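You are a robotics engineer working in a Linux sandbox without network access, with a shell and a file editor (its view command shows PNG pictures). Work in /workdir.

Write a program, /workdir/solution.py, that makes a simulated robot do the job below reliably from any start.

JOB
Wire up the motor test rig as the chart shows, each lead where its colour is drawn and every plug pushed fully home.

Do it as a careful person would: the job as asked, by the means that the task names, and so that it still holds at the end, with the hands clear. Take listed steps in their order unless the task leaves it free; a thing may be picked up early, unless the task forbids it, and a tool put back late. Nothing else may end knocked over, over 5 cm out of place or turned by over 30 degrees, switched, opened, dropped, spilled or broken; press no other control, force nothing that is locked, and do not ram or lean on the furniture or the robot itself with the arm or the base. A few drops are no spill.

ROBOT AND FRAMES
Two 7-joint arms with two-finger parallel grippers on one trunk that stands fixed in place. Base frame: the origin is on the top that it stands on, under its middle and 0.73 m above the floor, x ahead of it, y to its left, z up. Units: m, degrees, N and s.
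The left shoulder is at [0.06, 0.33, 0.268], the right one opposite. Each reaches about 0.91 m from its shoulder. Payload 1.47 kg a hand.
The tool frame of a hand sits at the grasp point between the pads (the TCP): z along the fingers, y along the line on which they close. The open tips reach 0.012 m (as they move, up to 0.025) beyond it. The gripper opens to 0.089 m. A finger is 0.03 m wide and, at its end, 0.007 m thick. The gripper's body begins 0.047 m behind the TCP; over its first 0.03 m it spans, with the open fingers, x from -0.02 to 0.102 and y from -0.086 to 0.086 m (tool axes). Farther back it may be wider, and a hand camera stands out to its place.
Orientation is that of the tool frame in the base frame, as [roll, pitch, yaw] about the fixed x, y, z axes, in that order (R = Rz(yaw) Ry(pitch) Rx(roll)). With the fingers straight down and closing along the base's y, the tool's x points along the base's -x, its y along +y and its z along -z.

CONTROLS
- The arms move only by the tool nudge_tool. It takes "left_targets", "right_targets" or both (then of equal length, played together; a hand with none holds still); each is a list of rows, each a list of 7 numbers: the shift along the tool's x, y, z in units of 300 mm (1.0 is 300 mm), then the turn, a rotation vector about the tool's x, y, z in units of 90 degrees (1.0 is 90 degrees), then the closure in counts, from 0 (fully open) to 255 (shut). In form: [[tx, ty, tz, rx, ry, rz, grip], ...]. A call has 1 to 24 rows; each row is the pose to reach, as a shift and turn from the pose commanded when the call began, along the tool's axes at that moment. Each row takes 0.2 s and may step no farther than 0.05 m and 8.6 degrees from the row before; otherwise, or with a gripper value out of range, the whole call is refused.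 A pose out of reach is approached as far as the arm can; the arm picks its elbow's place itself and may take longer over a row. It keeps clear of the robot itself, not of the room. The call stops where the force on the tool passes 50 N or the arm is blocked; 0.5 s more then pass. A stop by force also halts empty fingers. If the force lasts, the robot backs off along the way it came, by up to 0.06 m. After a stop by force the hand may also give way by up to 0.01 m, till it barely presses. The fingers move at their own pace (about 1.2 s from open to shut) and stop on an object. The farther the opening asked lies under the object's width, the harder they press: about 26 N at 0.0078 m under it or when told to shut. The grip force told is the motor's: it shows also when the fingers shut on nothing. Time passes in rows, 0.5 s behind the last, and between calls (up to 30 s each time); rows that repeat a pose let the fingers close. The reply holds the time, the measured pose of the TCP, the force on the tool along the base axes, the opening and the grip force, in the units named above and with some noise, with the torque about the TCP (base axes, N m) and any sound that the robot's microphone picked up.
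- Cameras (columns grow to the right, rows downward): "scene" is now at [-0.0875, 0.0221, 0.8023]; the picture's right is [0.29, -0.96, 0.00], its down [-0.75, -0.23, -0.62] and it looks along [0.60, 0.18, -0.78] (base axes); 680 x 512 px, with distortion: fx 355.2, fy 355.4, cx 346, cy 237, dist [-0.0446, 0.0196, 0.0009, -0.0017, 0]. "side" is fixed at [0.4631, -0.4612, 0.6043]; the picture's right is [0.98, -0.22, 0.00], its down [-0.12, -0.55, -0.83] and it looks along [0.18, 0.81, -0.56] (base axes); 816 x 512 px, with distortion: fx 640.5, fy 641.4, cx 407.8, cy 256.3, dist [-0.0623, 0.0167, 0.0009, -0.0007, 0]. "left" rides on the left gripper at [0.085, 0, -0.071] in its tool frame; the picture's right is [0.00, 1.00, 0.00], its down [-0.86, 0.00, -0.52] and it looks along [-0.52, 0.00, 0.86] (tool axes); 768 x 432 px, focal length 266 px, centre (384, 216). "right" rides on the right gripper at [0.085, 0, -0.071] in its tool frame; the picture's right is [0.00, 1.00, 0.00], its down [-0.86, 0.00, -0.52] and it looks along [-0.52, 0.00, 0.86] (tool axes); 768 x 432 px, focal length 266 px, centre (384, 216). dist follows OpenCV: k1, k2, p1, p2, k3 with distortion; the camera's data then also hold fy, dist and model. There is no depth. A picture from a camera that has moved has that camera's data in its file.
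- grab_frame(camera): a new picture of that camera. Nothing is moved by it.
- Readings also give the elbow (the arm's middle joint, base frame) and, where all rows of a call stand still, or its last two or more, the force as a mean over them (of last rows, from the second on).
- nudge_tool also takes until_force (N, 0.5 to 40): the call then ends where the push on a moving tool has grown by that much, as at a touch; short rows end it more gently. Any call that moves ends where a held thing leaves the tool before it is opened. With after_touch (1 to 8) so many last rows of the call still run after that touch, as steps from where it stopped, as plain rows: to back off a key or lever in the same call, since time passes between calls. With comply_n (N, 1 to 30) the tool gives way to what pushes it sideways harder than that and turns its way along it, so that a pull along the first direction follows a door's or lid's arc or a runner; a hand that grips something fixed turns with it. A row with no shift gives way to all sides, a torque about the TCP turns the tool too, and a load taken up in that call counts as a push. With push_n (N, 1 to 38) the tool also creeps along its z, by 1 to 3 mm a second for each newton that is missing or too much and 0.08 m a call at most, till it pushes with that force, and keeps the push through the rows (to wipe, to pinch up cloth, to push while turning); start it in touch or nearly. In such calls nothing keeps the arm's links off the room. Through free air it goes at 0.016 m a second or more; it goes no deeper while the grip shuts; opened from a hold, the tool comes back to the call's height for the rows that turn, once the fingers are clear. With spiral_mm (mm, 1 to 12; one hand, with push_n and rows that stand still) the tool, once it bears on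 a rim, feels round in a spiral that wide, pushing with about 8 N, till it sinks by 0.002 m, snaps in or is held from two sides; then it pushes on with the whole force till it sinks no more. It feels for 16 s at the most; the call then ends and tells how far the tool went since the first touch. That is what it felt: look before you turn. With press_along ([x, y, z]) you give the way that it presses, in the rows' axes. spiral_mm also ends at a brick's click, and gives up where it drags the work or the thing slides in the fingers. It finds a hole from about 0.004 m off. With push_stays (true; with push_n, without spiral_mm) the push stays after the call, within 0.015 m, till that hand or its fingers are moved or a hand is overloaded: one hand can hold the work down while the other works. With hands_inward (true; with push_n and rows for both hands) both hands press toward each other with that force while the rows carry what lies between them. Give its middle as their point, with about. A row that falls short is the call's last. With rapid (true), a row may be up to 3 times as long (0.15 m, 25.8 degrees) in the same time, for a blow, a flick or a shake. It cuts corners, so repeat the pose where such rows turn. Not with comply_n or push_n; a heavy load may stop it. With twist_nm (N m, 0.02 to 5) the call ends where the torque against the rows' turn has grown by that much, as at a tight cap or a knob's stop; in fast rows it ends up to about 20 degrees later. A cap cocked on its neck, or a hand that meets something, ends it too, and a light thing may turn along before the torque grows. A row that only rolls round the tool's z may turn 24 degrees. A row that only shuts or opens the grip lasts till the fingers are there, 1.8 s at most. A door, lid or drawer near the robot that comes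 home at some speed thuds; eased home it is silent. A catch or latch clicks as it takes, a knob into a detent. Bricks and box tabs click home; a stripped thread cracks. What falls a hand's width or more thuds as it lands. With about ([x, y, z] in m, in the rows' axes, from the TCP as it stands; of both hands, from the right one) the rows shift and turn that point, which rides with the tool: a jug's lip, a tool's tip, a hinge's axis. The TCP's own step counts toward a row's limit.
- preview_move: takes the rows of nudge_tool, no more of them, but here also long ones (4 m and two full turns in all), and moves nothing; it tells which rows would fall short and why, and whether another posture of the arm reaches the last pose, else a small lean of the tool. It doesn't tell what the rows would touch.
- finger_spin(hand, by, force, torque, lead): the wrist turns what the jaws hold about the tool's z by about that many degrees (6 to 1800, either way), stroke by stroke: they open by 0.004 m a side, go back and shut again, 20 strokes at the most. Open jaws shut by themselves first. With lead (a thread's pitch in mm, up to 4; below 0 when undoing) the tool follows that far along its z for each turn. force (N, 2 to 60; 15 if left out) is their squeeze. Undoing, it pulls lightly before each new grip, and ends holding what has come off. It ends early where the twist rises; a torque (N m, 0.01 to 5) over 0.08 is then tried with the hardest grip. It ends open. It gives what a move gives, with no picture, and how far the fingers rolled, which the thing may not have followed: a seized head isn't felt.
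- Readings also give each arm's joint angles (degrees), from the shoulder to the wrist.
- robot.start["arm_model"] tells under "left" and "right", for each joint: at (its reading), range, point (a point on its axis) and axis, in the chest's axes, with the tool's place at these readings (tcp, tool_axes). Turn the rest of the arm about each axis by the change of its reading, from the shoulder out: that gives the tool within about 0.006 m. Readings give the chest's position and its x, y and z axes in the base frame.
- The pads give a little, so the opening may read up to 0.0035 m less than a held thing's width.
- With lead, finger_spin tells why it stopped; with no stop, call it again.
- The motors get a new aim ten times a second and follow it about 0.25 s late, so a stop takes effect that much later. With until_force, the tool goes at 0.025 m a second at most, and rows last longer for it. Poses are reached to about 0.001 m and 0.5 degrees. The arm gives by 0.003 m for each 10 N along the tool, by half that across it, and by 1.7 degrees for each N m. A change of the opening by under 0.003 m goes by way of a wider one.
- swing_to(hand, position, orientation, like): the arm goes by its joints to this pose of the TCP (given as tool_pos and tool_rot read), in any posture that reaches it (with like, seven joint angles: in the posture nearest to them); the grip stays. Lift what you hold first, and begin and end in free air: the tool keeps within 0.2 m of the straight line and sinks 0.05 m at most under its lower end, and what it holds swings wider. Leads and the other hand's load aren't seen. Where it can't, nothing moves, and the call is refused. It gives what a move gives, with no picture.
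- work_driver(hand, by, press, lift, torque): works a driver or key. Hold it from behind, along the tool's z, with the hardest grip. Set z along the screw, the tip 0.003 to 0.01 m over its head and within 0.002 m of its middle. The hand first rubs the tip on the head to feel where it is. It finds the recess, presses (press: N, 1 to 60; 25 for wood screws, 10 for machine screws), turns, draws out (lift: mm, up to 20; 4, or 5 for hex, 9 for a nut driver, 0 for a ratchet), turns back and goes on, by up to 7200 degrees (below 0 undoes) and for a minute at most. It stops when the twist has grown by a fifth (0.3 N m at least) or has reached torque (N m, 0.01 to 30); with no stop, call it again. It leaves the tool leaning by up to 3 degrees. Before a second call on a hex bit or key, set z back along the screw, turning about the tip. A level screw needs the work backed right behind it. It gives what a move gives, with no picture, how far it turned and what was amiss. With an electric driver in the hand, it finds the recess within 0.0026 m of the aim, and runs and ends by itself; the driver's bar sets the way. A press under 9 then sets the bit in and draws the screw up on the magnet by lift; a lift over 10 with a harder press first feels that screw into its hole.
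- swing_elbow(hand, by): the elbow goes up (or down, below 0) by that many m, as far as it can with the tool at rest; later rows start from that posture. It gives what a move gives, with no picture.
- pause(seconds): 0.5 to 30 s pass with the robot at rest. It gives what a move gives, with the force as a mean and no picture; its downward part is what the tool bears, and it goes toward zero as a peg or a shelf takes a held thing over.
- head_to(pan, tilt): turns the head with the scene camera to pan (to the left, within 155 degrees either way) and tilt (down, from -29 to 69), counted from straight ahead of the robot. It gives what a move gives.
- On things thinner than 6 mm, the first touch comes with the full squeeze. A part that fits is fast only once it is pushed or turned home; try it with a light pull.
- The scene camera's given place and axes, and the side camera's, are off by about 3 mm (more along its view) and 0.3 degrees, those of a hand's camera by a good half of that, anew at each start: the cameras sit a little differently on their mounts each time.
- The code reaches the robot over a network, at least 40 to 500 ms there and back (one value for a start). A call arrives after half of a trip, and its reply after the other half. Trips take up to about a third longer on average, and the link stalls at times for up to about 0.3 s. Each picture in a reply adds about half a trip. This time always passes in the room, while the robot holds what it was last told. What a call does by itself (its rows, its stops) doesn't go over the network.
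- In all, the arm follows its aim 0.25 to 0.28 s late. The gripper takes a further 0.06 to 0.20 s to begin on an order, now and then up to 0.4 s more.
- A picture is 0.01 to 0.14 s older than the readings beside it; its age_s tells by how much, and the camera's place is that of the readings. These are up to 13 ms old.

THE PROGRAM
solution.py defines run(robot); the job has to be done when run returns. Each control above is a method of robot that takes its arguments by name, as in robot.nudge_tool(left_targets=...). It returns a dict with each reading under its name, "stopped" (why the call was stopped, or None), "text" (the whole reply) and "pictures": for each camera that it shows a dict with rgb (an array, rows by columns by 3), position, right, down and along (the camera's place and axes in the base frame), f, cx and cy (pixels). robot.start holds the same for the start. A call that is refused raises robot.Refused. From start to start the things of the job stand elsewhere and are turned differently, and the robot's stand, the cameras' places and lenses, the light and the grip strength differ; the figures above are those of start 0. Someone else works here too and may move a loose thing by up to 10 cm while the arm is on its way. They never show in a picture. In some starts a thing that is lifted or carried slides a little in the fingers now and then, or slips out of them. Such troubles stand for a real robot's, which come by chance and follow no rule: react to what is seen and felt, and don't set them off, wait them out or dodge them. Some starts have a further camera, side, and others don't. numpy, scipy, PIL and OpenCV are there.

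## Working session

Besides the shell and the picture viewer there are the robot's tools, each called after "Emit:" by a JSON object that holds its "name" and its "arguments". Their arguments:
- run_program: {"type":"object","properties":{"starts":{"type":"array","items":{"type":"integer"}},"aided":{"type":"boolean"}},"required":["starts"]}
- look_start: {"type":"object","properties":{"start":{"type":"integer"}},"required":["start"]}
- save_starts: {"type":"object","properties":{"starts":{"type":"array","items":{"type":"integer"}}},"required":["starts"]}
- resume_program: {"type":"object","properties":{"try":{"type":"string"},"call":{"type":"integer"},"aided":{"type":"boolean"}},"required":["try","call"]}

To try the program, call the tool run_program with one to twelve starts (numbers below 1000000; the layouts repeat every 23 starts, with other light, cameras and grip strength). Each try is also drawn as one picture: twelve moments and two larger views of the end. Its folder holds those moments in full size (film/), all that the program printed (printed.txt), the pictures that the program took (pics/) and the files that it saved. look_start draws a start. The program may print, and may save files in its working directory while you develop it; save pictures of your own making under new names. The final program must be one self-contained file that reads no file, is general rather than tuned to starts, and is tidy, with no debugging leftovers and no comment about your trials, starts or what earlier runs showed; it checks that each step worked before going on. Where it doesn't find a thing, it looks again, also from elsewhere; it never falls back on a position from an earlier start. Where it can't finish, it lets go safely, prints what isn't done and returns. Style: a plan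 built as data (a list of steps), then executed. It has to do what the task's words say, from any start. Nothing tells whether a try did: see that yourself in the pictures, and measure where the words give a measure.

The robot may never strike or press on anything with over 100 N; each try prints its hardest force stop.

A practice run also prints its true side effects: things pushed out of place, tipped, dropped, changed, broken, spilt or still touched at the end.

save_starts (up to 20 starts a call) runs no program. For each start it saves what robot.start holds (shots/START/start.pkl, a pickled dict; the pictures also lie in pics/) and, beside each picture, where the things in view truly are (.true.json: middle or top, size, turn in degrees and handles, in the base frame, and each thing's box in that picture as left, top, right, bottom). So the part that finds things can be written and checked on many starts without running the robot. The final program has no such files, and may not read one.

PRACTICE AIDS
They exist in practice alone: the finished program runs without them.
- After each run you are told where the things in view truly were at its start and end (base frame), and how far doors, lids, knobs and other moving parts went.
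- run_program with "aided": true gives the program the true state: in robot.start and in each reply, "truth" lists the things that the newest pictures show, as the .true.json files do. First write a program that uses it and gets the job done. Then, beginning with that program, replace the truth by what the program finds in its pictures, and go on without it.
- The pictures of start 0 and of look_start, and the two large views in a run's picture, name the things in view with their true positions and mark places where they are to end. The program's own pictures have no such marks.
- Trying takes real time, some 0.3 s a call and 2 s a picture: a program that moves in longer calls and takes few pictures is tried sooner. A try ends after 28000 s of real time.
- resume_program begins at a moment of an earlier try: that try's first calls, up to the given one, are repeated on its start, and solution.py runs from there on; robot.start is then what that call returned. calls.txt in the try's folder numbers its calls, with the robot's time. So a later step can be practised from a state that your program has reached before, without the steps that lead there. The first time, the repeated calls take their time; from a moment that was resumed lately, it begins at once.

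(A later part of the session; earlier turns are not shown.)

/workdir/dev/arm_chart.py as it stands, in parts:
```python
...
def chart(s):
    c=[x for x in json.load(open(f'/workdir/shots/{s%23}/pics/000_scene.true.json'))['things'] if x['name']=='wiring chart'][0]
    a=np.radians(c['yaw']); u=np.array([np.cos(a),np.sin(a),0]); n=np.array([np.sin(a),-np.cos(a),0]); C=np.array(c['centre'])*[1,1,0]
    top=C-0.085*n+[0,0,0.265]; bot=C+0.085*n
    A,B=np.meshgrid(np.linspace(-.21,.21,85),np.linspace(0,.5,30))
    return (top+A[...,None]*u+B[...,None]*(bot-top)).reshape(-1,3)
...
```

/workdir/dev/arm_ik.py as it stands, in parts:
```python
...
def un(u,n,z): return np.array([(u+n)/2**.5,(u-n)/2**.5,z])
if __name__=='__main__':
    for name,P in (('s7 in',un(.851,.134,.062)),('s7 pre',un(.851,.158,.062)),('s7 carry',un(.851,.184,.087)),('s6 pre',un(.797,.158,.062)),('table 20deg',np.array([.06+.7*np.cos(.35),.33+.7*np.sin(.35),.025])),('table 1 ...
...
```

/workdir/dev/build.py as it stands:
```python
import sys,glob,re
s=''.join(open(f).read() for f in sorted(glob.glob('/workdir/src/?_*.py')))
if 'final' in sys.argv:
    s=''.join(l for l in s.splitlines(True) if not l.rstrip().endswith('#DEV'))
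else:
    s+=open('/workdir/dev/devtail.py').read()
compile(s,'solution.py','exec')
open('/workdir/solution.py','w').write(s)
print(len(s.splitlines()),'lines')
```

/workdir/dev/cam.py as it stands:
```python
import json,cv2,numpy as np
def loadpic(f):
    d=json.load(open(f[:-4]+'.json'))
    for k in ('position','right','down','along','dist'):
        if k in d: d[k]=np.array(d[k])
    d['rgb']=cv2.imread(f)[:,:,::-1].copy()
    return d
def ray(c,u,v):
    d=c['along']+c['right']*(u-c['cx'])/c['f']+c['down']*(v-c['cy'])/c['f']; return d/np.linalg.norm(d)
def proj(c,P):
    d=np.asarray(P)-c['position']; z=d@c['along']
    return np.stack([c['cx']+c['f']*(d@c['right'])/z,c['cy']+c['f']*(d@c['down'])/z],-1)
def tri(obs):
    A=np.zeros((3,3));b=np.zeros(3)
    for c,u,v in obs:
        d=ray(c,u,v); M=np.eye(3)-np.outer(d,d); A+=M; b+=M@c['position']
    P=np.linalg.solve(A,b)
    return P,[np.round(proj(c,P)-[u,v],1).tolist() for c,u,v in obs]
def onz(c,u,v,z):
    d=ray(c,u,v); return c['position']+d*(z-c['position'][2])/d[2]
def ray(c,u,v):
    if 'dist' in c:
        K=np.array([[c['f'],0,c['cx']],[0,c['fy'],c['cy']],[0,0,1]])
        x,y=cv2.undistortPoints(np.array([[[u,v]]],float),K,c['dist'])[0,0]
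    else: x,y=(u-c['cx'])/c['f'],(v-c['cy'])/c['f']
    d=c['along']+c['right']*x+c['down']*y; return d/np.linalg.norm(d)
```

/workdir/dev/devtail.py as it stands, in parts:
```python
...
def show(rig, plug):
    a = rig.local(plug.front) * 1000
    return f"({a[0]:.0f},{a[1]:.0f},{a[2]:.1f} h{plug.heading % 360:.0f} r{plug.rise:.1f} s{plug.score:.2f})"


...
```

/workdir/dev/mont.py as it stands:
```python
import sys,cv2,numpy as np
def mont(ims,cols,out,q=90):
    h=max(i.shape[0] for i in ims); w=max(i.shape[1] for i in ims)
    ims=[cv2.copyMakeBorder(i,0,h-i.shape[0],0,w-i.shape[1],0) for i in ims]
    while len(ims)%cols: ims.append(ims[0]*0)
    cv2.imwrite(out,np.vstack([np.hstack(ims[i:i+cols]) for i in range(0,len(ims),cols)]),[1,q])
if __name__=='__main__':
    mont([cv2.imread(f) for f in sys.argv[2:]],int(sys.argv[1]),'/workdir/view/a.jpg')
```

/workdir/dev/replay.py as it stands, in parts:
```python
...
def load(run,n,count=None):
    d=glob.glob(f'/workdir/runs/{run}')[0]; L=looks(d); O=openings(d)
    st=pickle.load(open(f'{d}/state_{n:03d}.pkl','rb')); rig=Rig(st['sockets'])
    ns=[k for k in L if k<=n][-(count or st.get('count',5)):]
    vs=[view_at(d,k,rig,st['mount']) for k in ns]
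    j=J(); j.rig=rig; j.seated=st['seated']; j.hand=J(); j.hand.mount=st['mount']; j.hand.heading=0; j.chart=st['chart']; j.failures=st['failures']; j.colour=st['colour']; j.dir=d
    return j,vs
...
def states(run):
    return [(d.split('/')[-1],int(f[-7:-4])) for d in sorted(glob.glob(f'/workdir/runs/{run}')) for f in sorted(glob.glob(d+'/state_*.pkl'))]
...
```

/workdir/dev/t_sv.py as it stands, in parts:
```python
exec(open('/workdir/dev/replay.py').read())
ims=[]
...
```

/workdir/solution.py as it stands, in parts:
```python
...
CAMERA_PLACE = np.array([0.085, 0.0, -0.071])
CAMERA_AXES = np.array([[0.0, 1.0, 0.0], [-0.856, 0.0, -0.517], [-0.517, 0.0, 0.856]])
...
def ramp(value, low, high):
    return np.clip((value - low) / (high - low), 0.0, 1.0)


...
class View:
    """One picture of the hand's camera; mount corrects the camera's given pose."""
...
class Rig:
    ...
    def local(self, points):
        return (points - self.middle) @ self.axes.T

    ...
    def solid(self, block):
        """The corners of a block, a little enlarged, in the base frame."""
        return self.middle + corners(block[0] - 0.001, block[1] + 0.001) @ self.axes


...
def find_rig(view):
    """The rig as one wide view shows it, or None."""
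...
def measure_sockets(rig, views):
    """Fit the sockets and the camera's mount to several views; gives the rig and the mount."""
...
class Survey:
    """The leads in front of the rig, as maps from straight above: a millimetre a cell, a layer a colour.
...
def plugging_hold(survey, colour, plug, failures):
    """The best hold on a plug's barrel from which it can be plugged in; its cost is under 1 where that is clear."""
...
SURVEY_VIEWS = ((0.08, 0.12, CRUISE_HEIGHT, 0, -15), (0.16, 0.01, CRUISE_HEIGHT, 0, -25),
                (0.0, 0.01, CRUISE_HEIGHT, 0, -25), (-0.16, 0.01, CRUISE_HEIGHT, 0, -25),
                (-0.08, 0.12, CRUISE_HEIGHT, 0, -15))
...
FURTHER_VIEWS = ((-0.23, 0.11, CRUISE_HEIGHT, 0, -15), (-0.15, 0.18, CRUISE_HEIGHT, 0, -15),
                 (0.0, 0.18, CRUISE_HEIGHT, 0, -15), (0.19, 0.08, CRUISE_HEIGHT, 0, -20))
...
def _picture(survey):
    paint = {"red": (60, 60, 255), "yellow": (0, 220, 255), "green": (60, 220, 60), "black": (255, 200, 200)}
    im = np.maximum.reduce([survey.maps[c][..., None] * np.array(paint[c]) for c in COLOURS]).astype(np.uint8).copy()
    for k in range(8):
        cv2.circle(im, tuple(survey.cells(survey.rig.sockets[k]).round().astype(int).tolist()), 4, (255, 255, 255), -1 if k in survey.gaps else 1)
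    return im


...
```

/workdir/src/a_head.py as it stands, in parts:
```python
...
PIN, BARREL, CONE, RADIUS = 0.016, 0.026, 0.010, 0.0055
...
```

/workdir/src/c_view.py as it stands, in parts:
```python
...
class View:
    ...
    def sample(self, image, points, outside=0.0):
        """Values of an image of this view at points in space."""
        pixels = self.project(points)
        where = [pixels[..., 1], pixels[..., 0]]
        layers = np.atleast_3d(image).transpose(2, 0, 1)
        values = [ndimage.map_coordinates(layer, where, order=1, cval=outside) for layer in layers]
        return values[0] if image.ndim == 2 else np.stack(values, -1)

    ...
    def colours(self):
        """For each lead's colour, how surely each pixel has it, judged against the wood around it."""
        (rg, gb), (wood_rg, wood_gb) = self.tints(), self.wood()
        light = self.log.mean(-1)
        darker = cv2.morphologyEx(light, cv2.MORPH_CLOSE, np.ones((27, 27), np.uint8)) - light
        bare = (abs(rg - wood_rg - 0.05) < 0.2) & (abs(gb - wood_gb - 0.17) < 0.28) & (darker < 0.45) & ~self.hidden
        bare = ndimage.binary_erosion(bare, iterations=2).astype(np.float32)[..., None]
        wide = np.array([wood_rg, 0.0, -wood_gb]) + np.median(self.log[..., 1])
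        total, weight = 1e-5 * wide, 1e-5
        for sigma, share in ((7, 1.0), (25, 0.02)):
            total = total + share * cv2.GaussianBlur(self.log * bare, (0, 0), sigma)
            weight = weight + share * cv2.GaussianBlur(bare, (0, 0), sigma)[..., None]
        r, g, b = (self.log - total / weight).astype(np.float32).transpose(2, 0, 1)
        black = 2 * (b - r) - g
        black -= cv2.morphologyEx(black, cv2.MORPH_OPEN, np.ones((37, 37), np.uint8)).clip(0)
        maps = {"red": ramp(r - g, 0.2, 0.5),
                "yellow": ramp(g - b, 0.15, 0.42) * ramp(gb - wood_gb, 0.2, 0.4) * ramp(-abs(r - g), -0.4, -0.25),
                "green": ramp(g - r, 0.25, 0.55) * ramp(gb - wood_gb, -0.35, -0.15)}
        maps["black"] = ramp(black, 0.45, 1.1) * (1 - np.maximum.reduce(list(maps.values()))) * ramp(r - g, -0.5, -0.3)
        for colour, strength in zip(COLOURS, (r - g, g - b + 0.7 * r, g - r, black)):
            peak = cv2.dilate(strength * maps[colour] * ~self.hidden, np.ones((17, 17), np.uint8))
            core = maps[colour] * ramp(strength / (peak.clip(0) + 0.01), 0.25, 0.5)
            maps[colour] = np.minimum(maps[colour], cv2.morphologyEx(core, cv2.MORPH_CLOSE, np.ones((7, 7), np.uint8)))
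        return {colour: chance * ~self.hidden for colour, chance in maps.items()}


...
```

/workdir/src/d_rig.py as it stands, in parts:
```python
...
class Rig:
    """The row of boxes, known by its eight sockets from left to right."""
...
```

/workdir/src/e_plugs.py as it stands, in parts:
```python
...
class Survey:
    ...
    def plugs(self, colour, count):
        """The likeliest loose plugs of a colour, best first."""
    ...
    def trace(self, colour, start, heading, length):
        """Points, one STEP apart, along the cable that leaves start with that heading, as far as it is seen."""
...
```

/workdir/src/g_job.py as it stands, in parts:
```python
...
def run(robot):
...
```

View /workdir/runs/027_start46/film.png

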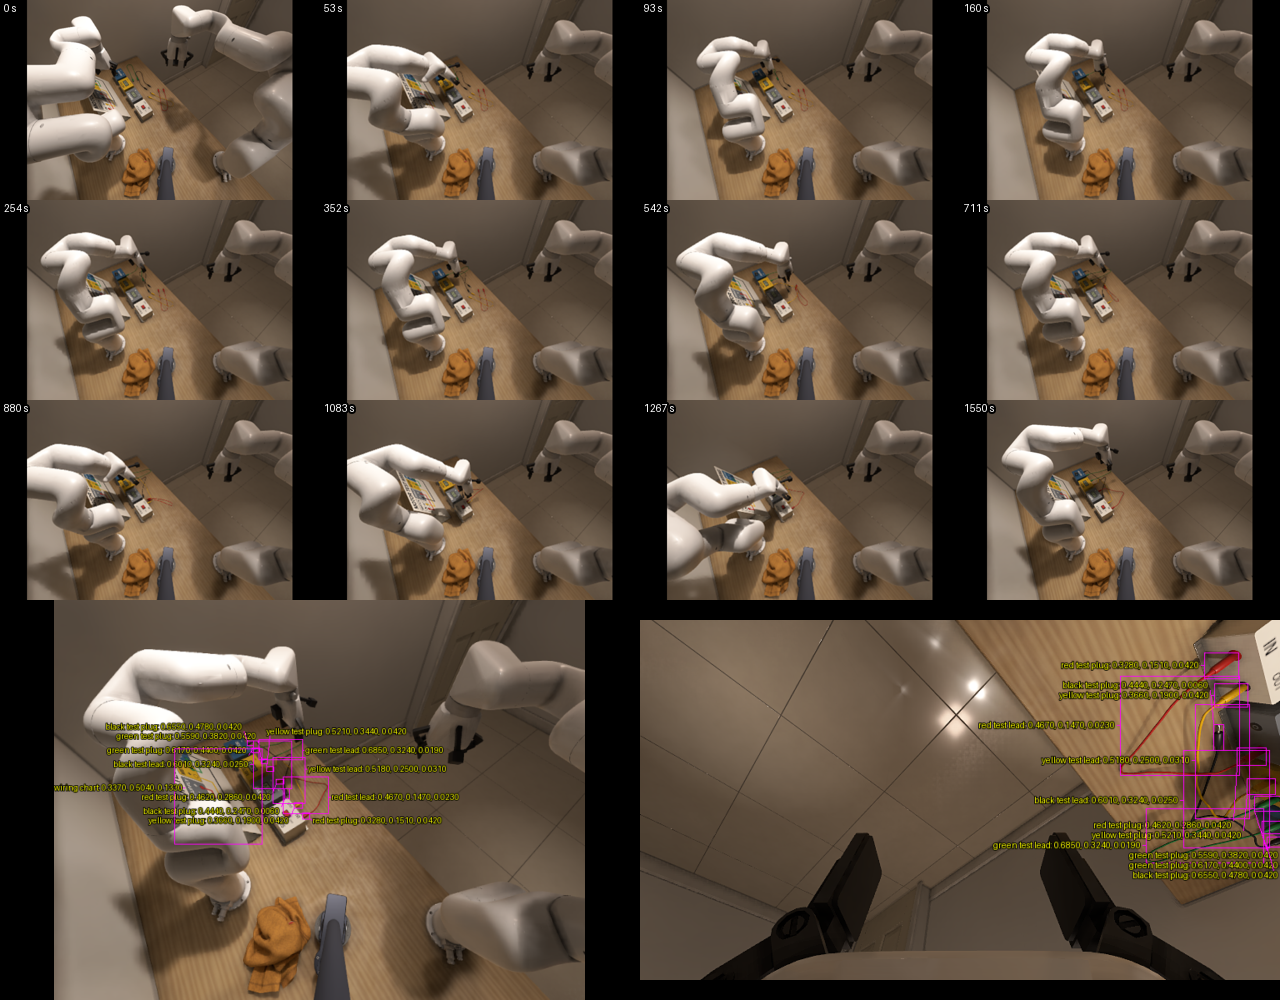

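```bash
cd /workdir && cat > dev/replay2.py <<'E'
"""Replay of final-build runs (no log): surveys found from the pictures' camera places."""
import sys,glob,time,json,os,pickle,re
sys.path.insert(0,'/workdir/dev')
from cam import loadpic
from mont import mont
os.chdir('/tmp'); exec(open('/workdir/solution.py').read())
class J: pass
def setup(run):
    d='/workdir/runs/'+run; fs=sorted(glob.glob(d+'/pics/*_left.png'),key=lambda f:int(f.split('/')[-1].split('_')[0]))[1:]
    def tcp(f):
        c=json.load(open(f[:-4]+'.json')); A=np.array([c[k] for k in ('right','down','along')]); return np.array(c['position'])-CAMERA_PLACE@(CAMERA_AXES.T@A)
    P=np.array([tcp(f) for f in fs]); k=int((P[:6,2]>0.25).sum())
    rough=find_rig(View(loadpic(fs[0]),0.089)); rig,mount=measure_sockets(rough,[View(loadpic(f),0.089) for f in fs[k:k+6]])
    L=rig.local(P); S=[]
    for i in range(k+7,len(fs)-4):
        if all(np.linalg.norm(L[i+m]-SURVEY_VIEWS[m][:3])<0.01 for m in range(5)):
            n=9 if i+8<len(fs) and np.linalg.norm(L[i+5]-FURTHER_VIEWS[0][:3])<0.01 else 5
            S.append(fs[i:i+n])
    j=J(); j.rig=rig; j.hand=J(); j.hand.mount=mount; j.hand.heading=0; j.chart=('red','yellow','black','red','yellow','green','green','black'); j.seated=set(); j.failures=[]
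    return j,S
def survey_of(j,fs):
    vs=[View(loadpic(f),0.089,j.hand.mount) for f in fs]
    for v in vs: v.solids=[j.rig.solid(b) for b in j.rig.blocks]
    return Survey(j.rig,vs,j.chart)
E
cat > /tmp/t5.py <<'E'
exec(open('/workdir/dev/replay2.py').read())
j,S=setup('027_start46'); print(len(S),[(s[0].split('/')[-1][:3],len(s)) for s in S])
def go(fs):
    sv=survey_of(j,fs); im=_picture(sv)[60:340,150:850].copy(); cv2.putText(im,fs[0].split('/')[-1][:3],(5,270),0,0.6,(255,255,255)); return im
from multiprocessing import Pool
with Pool(2) as p: ims=p.map(go,S[:16])
mont(ims,2,'/workdir/view/a.jpg')
E
python3 /tmp/t5.py
```

```text
39 [('033', 5), ('082', 5), ('115', 5), ('140', 5), ('167', 5), ('198', 5), ('241', 5), ('283', 5), ('327', 5), ('367', 5), ('403', 5), ('416', 5), ('431', 5), ('446', 5), ('459', 5), ('473', 5), ('502', 9), ('539', 5), ('566', 9), ('605', 5), ('642', 5), ('667', 5), ('707', 5), ('717', 5), ('731', 5), ('745', 5), ('758', 5), ('771', 5), ('783', 5), ('794', 5), ('806', 5), ('821', 5), ('836', 5), ('851', 5), ('866', 5), ('880', 5), ('895', 5), ('911', 5), ('925', 5)]
```

View /workdir/view/a.jpg

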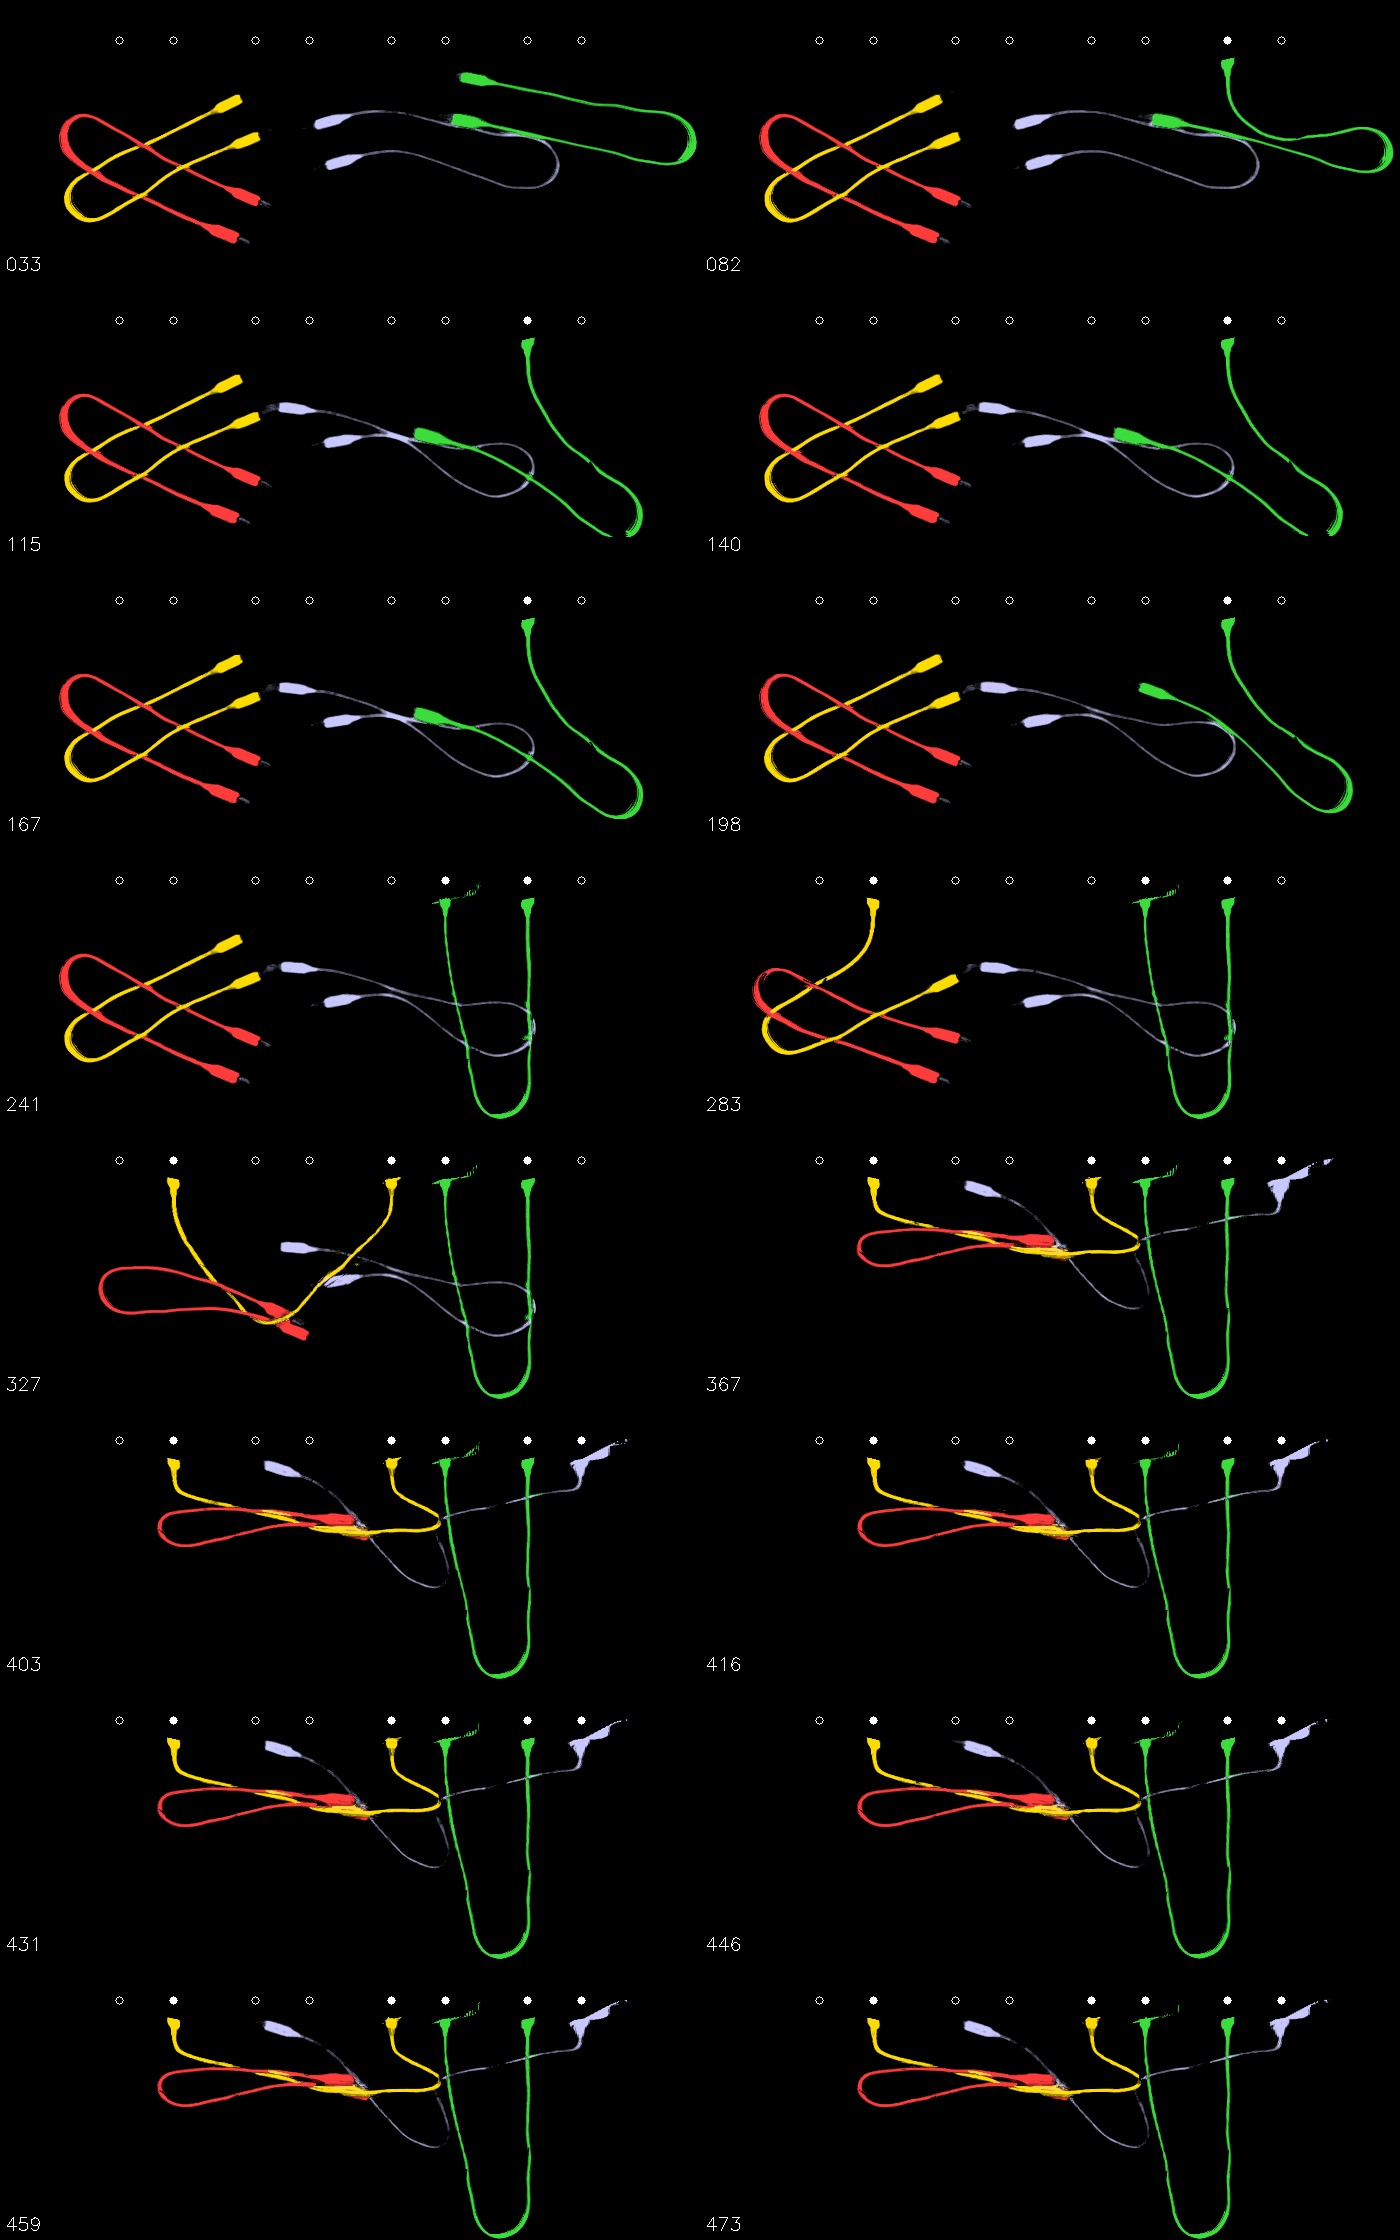

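```bash
cd /workdir && cat > /tmp/t6.py <<'E'
exec(open('/workdir/dev/replay2.py').read())
j,S=setup('027_start46'); fs=S[11]; sv=survey_of(j,fs); ims=[]
for v in (sv.views[2],sv.views[0]):
    ims+=[(v.rgb[...,::-1]*1.5).clip(0,255).astype(np.uint8),np.dstack([v.colours['black']*255]*3).astype(np.uint8)]
mont(ims,2,'/workdir/view/a.jpg',95)
pl=sv.plugs('black',1); print([show(j.rig,p) for p in pl])
p=pl[0]; path=sv.trace('black',p.front-(BARREL+CONE)*p.axis,p.heading+180,0.28); print(len(path),sv.sample(sv.maps['black'],path).round(2),sv.gaps)
E
python3 /tmp/t6.py
```

```text
['(-85,24,5.5 h207 r0.0 s0.99)']
1 [0.79] {1: np.float64(-0.001), 4: np.float64(0.0), 5: np.float64(-0.002), 6: np.float64(-0.001), 7: np.float64(-0.003)}
```

View /workdir/view/a.jpg

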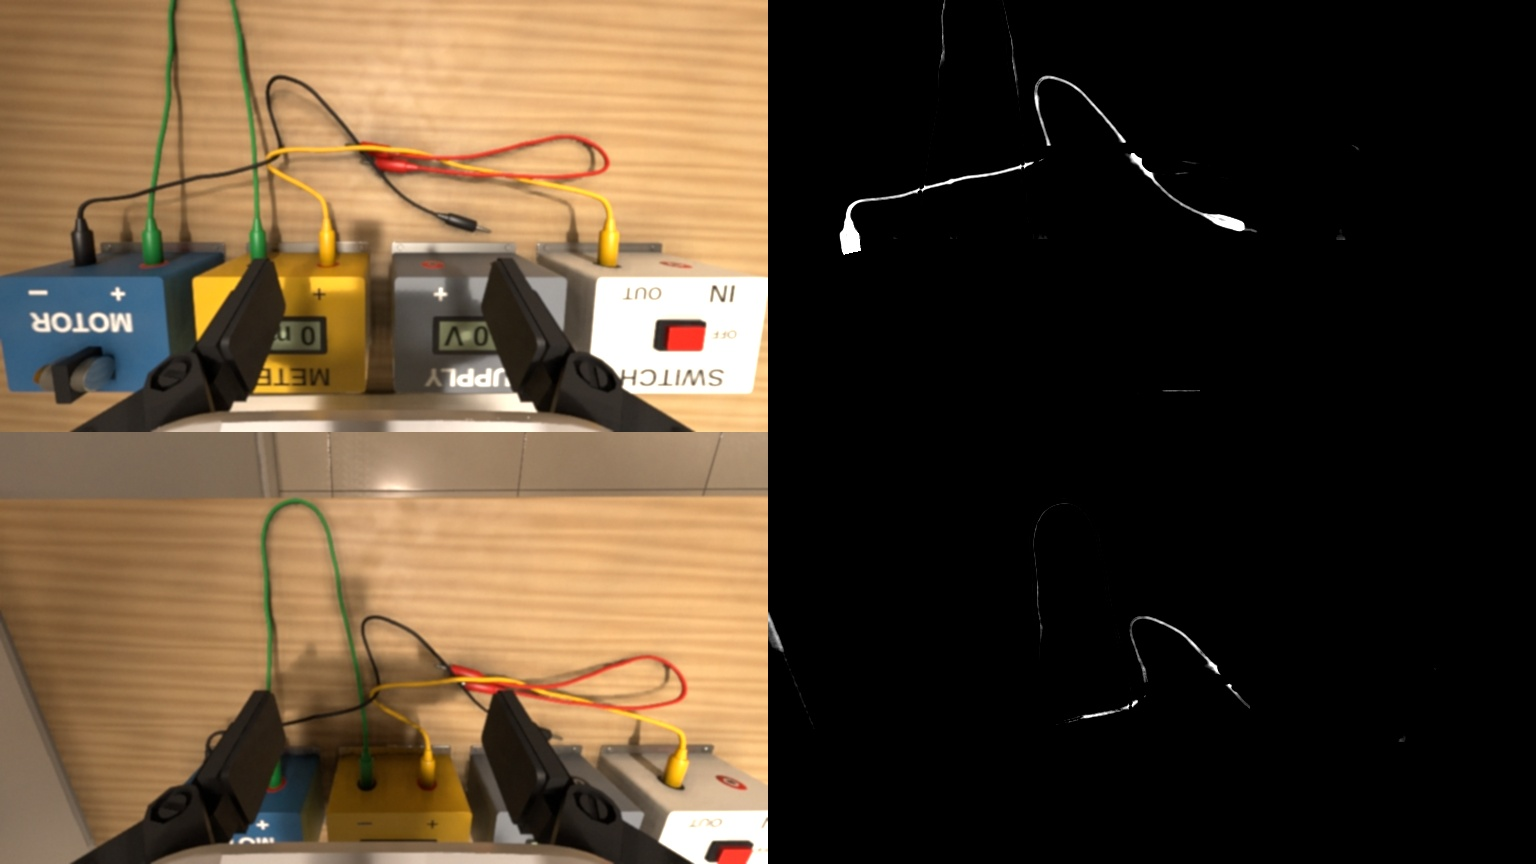

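```bash
cd /workdir && cat > dev/t_black.py <<'E'
exec(open('/workdir/dev/replay2.py').read())
runs=[d.split('/')[-1] for r in ('017','020','023','027') for d in sorted(glob.glob(f'/workdir/runs/{r}_start*')) if not d.endswith('51')]
def cache(run):
    f=f'/workdir/dev/cache/{run}.pkl'
    if not os.path.exists(f):
        j,S=setup(run); os.makedirs('/workdir/dev/cache',exist_ok=True); pickle.dump((j.rig.sockets,j.hand.mount,S),open(f,'wb'))
    so,m,S=pickle.load(open(f,'rb'))
    j=J(); j.rig=Rig(so); j.hand=J(); j.hand.mount=m; j.hand.heading=0; j.chart=('red','yellow','black','red','yellow','green','green','black'); j.seated=set(); j.failures=[]
    return j,S
def go(run):
    j,S=cache(run); sv=survey_of(j,S[int(sys.argv[1])]); im=np.dstack([sv.maps['black']*255]*3).astype(np.uint8)
    if len(sys.argv)>2: im=np.maximum(im,(_picture(sv)*0.35).astype(np.uint8))
    im=cv2.resize(im[70:370,150:900],None,fx=0.52,fy=0.52,interpolation=cv2.INTER_AREA); cv2.putText(im,run[-2:],(5,150),0,0.5,(0,255,255)); return im
if __name__=='__main__':
    from multiprocessing import Pool
    with Pool(os.cpu_count()) as p: ims=p.map(go,runs)
    mont(ims,4,'/workdir/view/a.jpg')
E
nproc; time python3 dev/t_black.py 0
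```

```text
2
real	0m58.778s
user	1m49.868s
sys	0m3.295s
```

View /workdir/view/a.jpg

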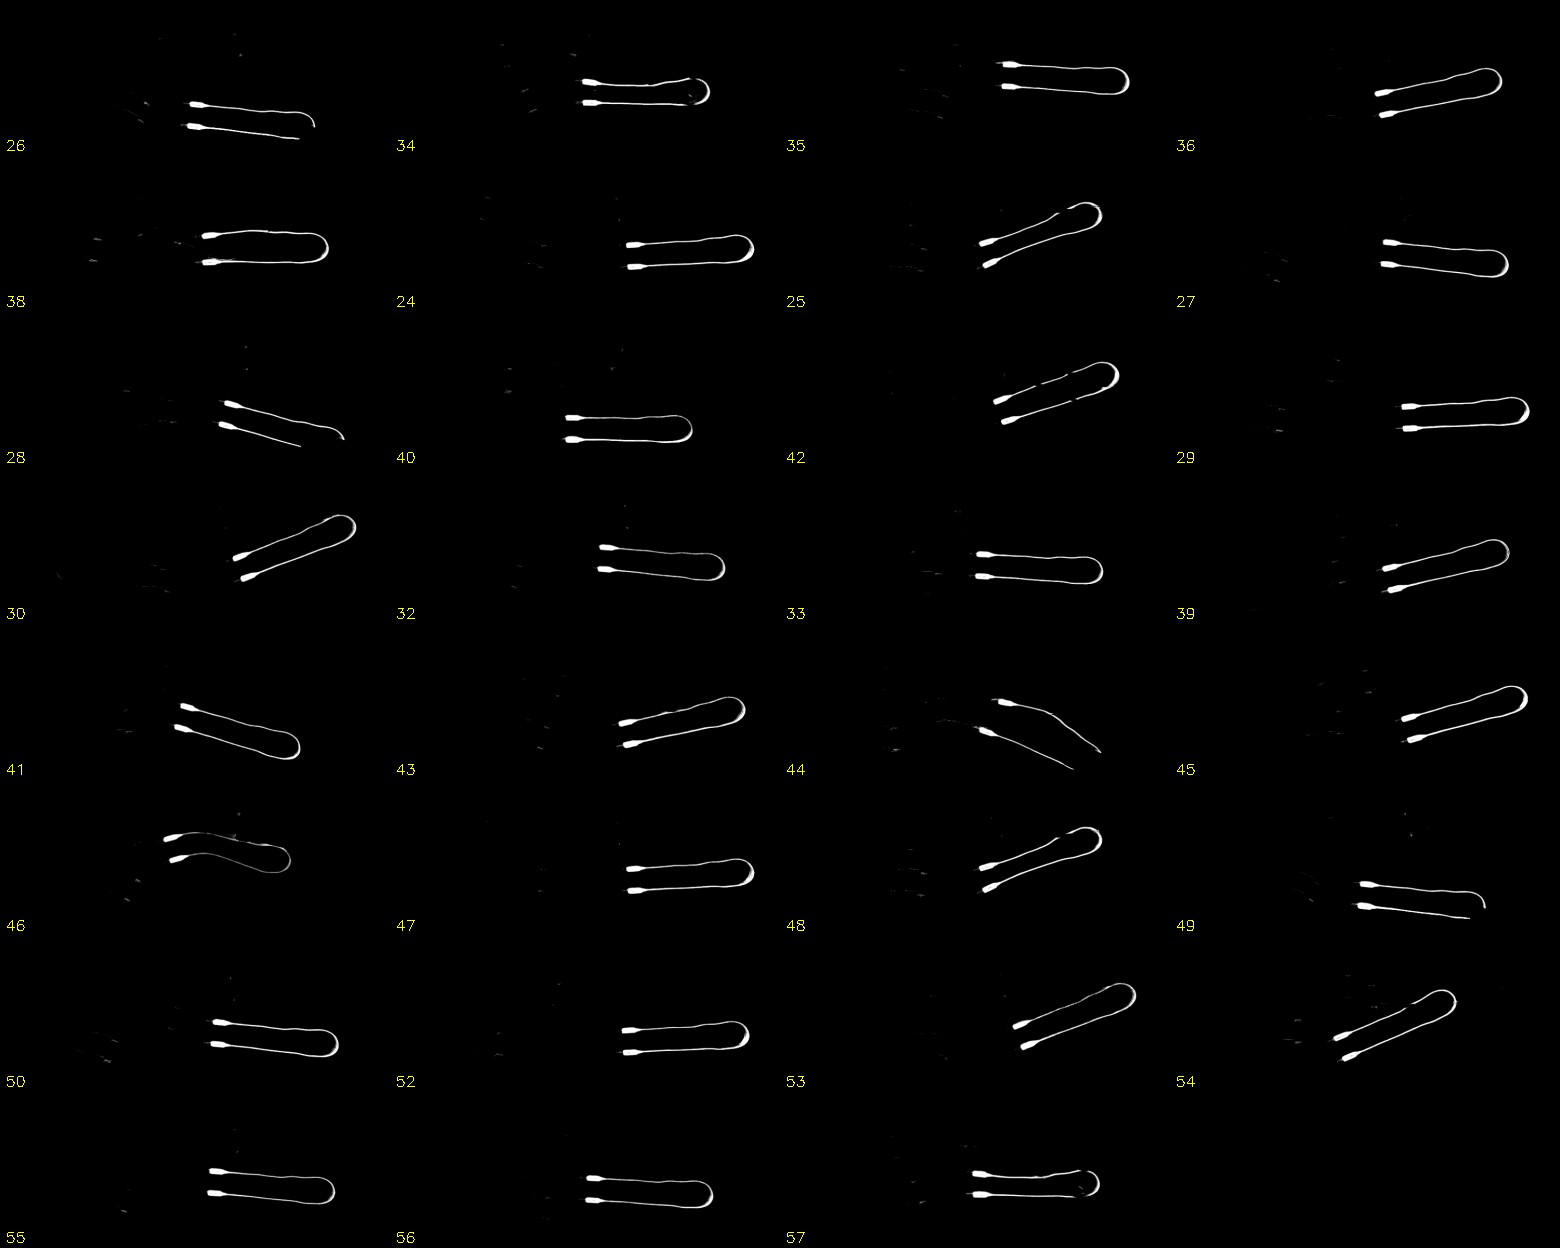

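```bash
cd /workdir && sed -i 's/ramp(black, 0.45, 1.1)/ramp(black, 0.4, 0.75)/' src/c_view.py && python3 dev/build.py && time python3 dev/t_black.py 5 c
```

```text
1319 lines
real	0m44.079s
user	1m22.894s
sys	0m2.943s
```

View /workdir/view/a.jpg

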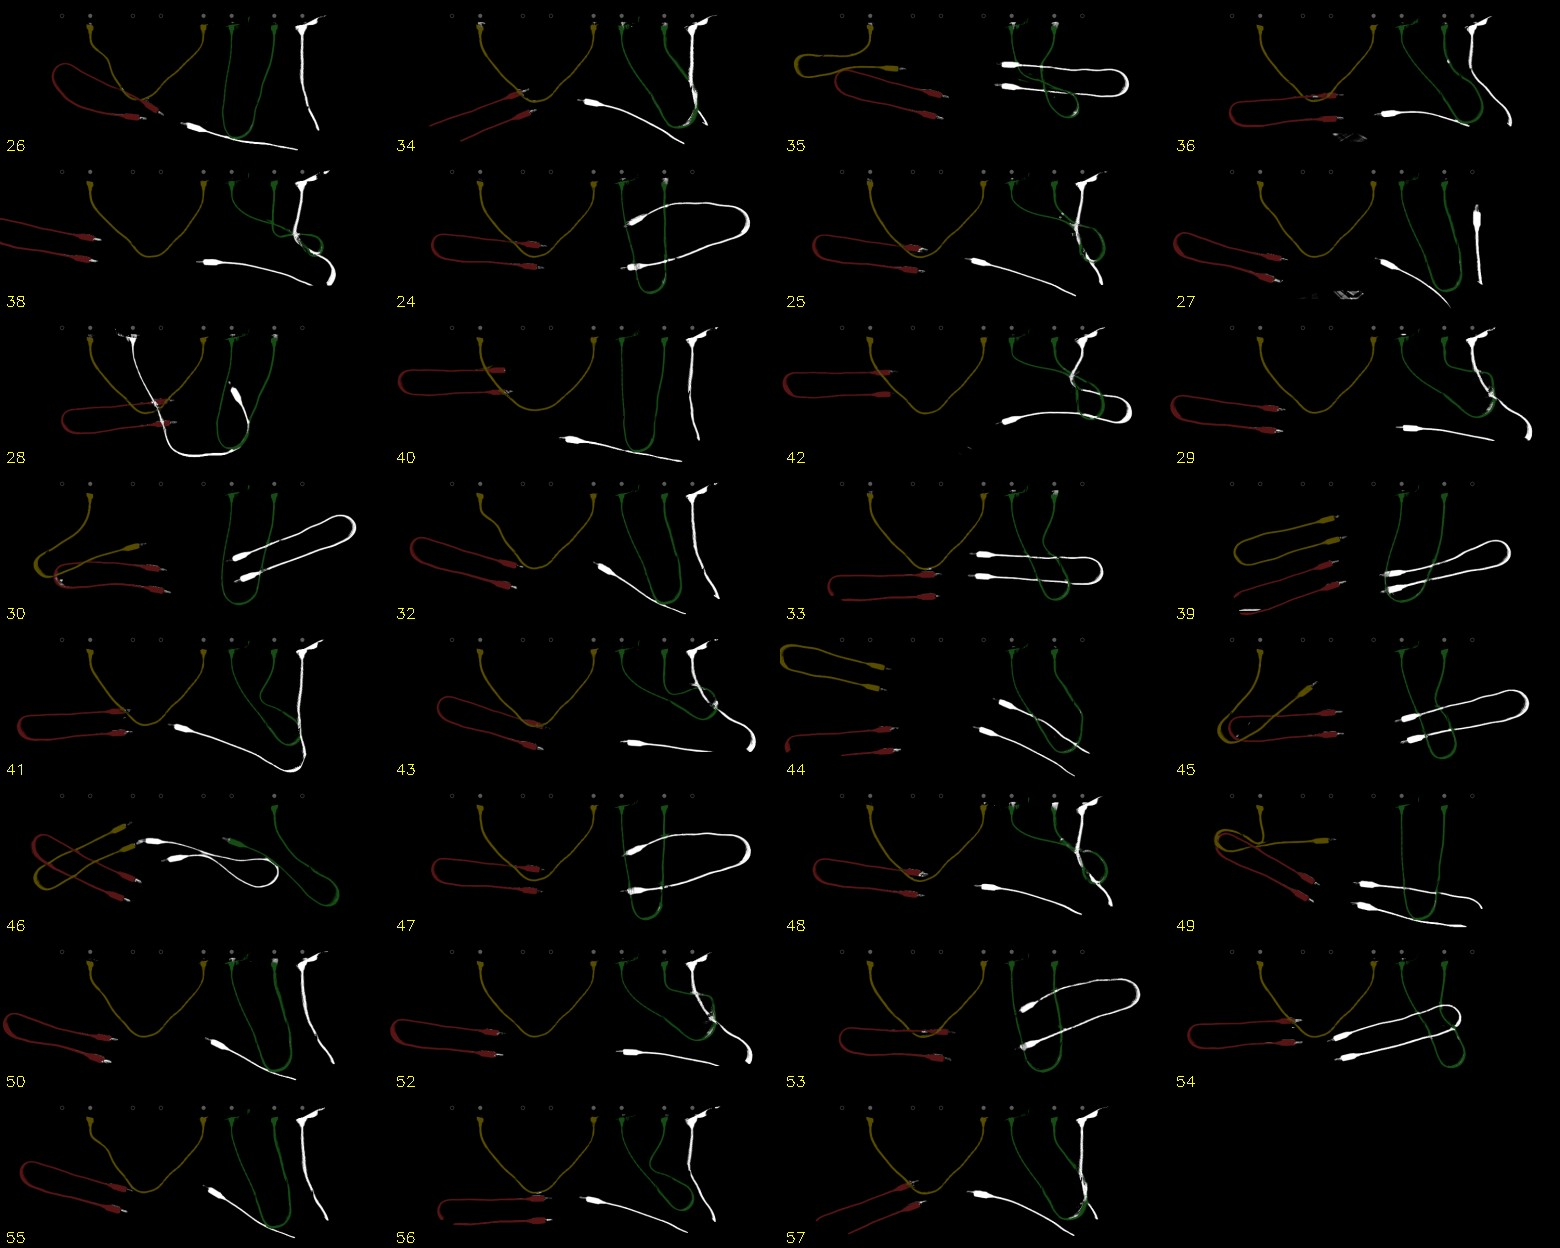

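```bash
cd /workdir && cat > /tmp/t7.py <<'E'
src=open('/workdir/dev/replay.py').read()
import sys
old=sys.argv[1]=='old'
src=src.replace("exec(open('/workdir/solution.py').read())","exec(open('/workdir/solution.py').read()"+(".replace('ramp(black, 0.4, 0.75)','ramp(black, 0.45, 1.1)')" if old else "")+")")
exec(src)
res={}
for run in ('017*','020*','023*'):
    for d,n in states(run):
        st=pickle.load(open(f'/workdir/runs/{d}/state_{n:03d}.pkl','rb'))
        if st['colour'] not in ('black','all','red'): continue
        j,vs=load(d,n); sv=Survey(j.rig,vs,j.chart); out=[]
        if j.colour!='all':
            k=2-sum(j.chart[s]==j.colour for s in j.seated)
            out=[(p,plugging_hold(sv,j.colour,p,j.failures).cost) for p in sv.plugs(j.colour,k)]
            out=[(tuple(p),c) for p,c in out]
        res[d,n,j.colour]=(dict(sv.gaps),out,j.seated)
pickle.dump(res,open(f'/tmp/reg_{sys.argv[1]}.pkl','wb'))
E
(OMP_NUM_THREADS=1 python3 /tmp/t7.py old & OMP_NUM_THREADS=1 python3 /tmp/t7.py new; wait); cat > /tmp/t8.py <<'E'
import pickle,numpy as np
a,b=[pickle.load(open(f'/tmp/reg_{k}.pkl','rb')) for k in ('old','new')]
D=[]
for k in a:
    (g,p,s),(h,q,_)=a[k],b[k]
    if set(g)!=set(h) or any(abs(g[x]-h[x])>0.0015 for x in g) or any(h.get(x,1)>0.003 for x in s): print('GAPS',k,{x:(g.get(x),h.get(x)) for x in set(g)|set(h) if x not in g or x not in h or abs(g[x]-h[x])>0.0015 or h[x]>0.003})
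    for pl,c in p:
        m,c2=min(q,key=lambda x:np.linalg.norm(x[0][0]-pl[0])); d=np.linalg.norm(m[0]-pl[0])*1000; D.append(d)
        if d>1 or (c<1)!=(c2<1): print(k,'d',round(d,1),'h',round(pl[1]-m[1],1),'score',round(pl[3],2),round(m[3],2),'cost',round(c,2),round(c2,2))
print(len(a),np.percentile(D,[50,90,99]))
E
python3 /tmp/t8.py
```

```text
Still running in the background as job /tmp/bash_jobs.1000/67bf9ae2e8d5 (pid 6200).
```

```bash
cd /workdir && ls runs/027_start46/pics/*left.png | sed 's/.*\///;s/_left.png//' | awk '$1>=335 && $1<=403' | tr '\n' ' '; python3 - <<'E'
import glob,json,numpy as np
for f in sorted(glob.glob('/workdir/runs/027_start46/pics/3*_left.json')):
    n=int(f.split('/')[-1][:3])
    if 335<=n<=403: c=json.load(open(f)); print(n,c['position'],end='; ')
E
```

```text
336 338 344 367 370 374 377 380 384 403 336 [0.4087, 0.1699, 0.2429]; 338 [0.5586, 0.1336, 0.2359]; 344 [0.5758, 0.2788, 0.1577]; 367 [0.6667, 0.2514, 0.2371]; 370 [0.6368, 0.3934, 0.2441]; 374 [0.5212, 0.2816, 0.244]; 377 [0.4075, 0.1679, 0.2446]; 380 [0.5576, 0.1357, 0.238]; 384 [0.7252, 0.4063, 0.1952]; 
```

```bash
cat /tmp/bash_jobs.1000/67bf9ae2e8d5/stdout /tmp/bash_jobs.1000/67bf9ae2e8d5/stderr; cd /workdir; python3 dev/mont.py 2 runs/027_start46/pics/{333,344,370,384}_left.png 2>/dev/null || python3 dev/mont.py 2 runs/027_start46/pics/{338,344,370,384}_left.png
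```

```text
GAPS ('017_start36', 304, 'red') {2: (np.float64(-0.003), np.float64(-0.001))}
('020_start24', 234, 'black') d 0.2 h 0.0 score 0.69 0.67 cost 0.75 2.24
GAPS ('020_start28', 343, 'red') {2: (np.float64(0.0), np.float64(-0.002))}
GAPS ('020_start40', 355, 'red') {2: (np.float64(-0.003), np.float64(-0.001)), 7: (np.float64(-0.002), np.float64(0.0))}
GAPS ('020_start40', 386, 'red') {2: (np.float64(-0.003), np.float64(-0.001))}
GAPS ('020_start40', 423, 'all') {2: (np.float64(-0.003), np.float64(-0.001))}
GAPS ('023_start30', 369, 'red') {7: (np.float64(-0.002), np.float64(0.0))}
GAPS ('023_start30', 393, 'red') {7: (np.float64(-0.002), np.float64(0.0))}
GAPS ('023_start30', 429, 'all') {2: (np.float64(-0.003), np.float64(-0.001))}
GAPS ('023_start32', 247, 'black') {7: (np.float64(-0.002), np.float64(0.0))}
GAPS ('023_start45', 385, 'red') {7: (np.float64(-0.002), np.float64(0.0))}
GAPS ('023_start45', 414, 'red') {2: (np.float64(-0.002), np.float64(0.0))}
('023_start45', 453, 'red') d 0.0 h 0.0 score 0.98 0.98 cost 0.48 1.56
123 [0.02266066 0.22208054 0.56505397]
```

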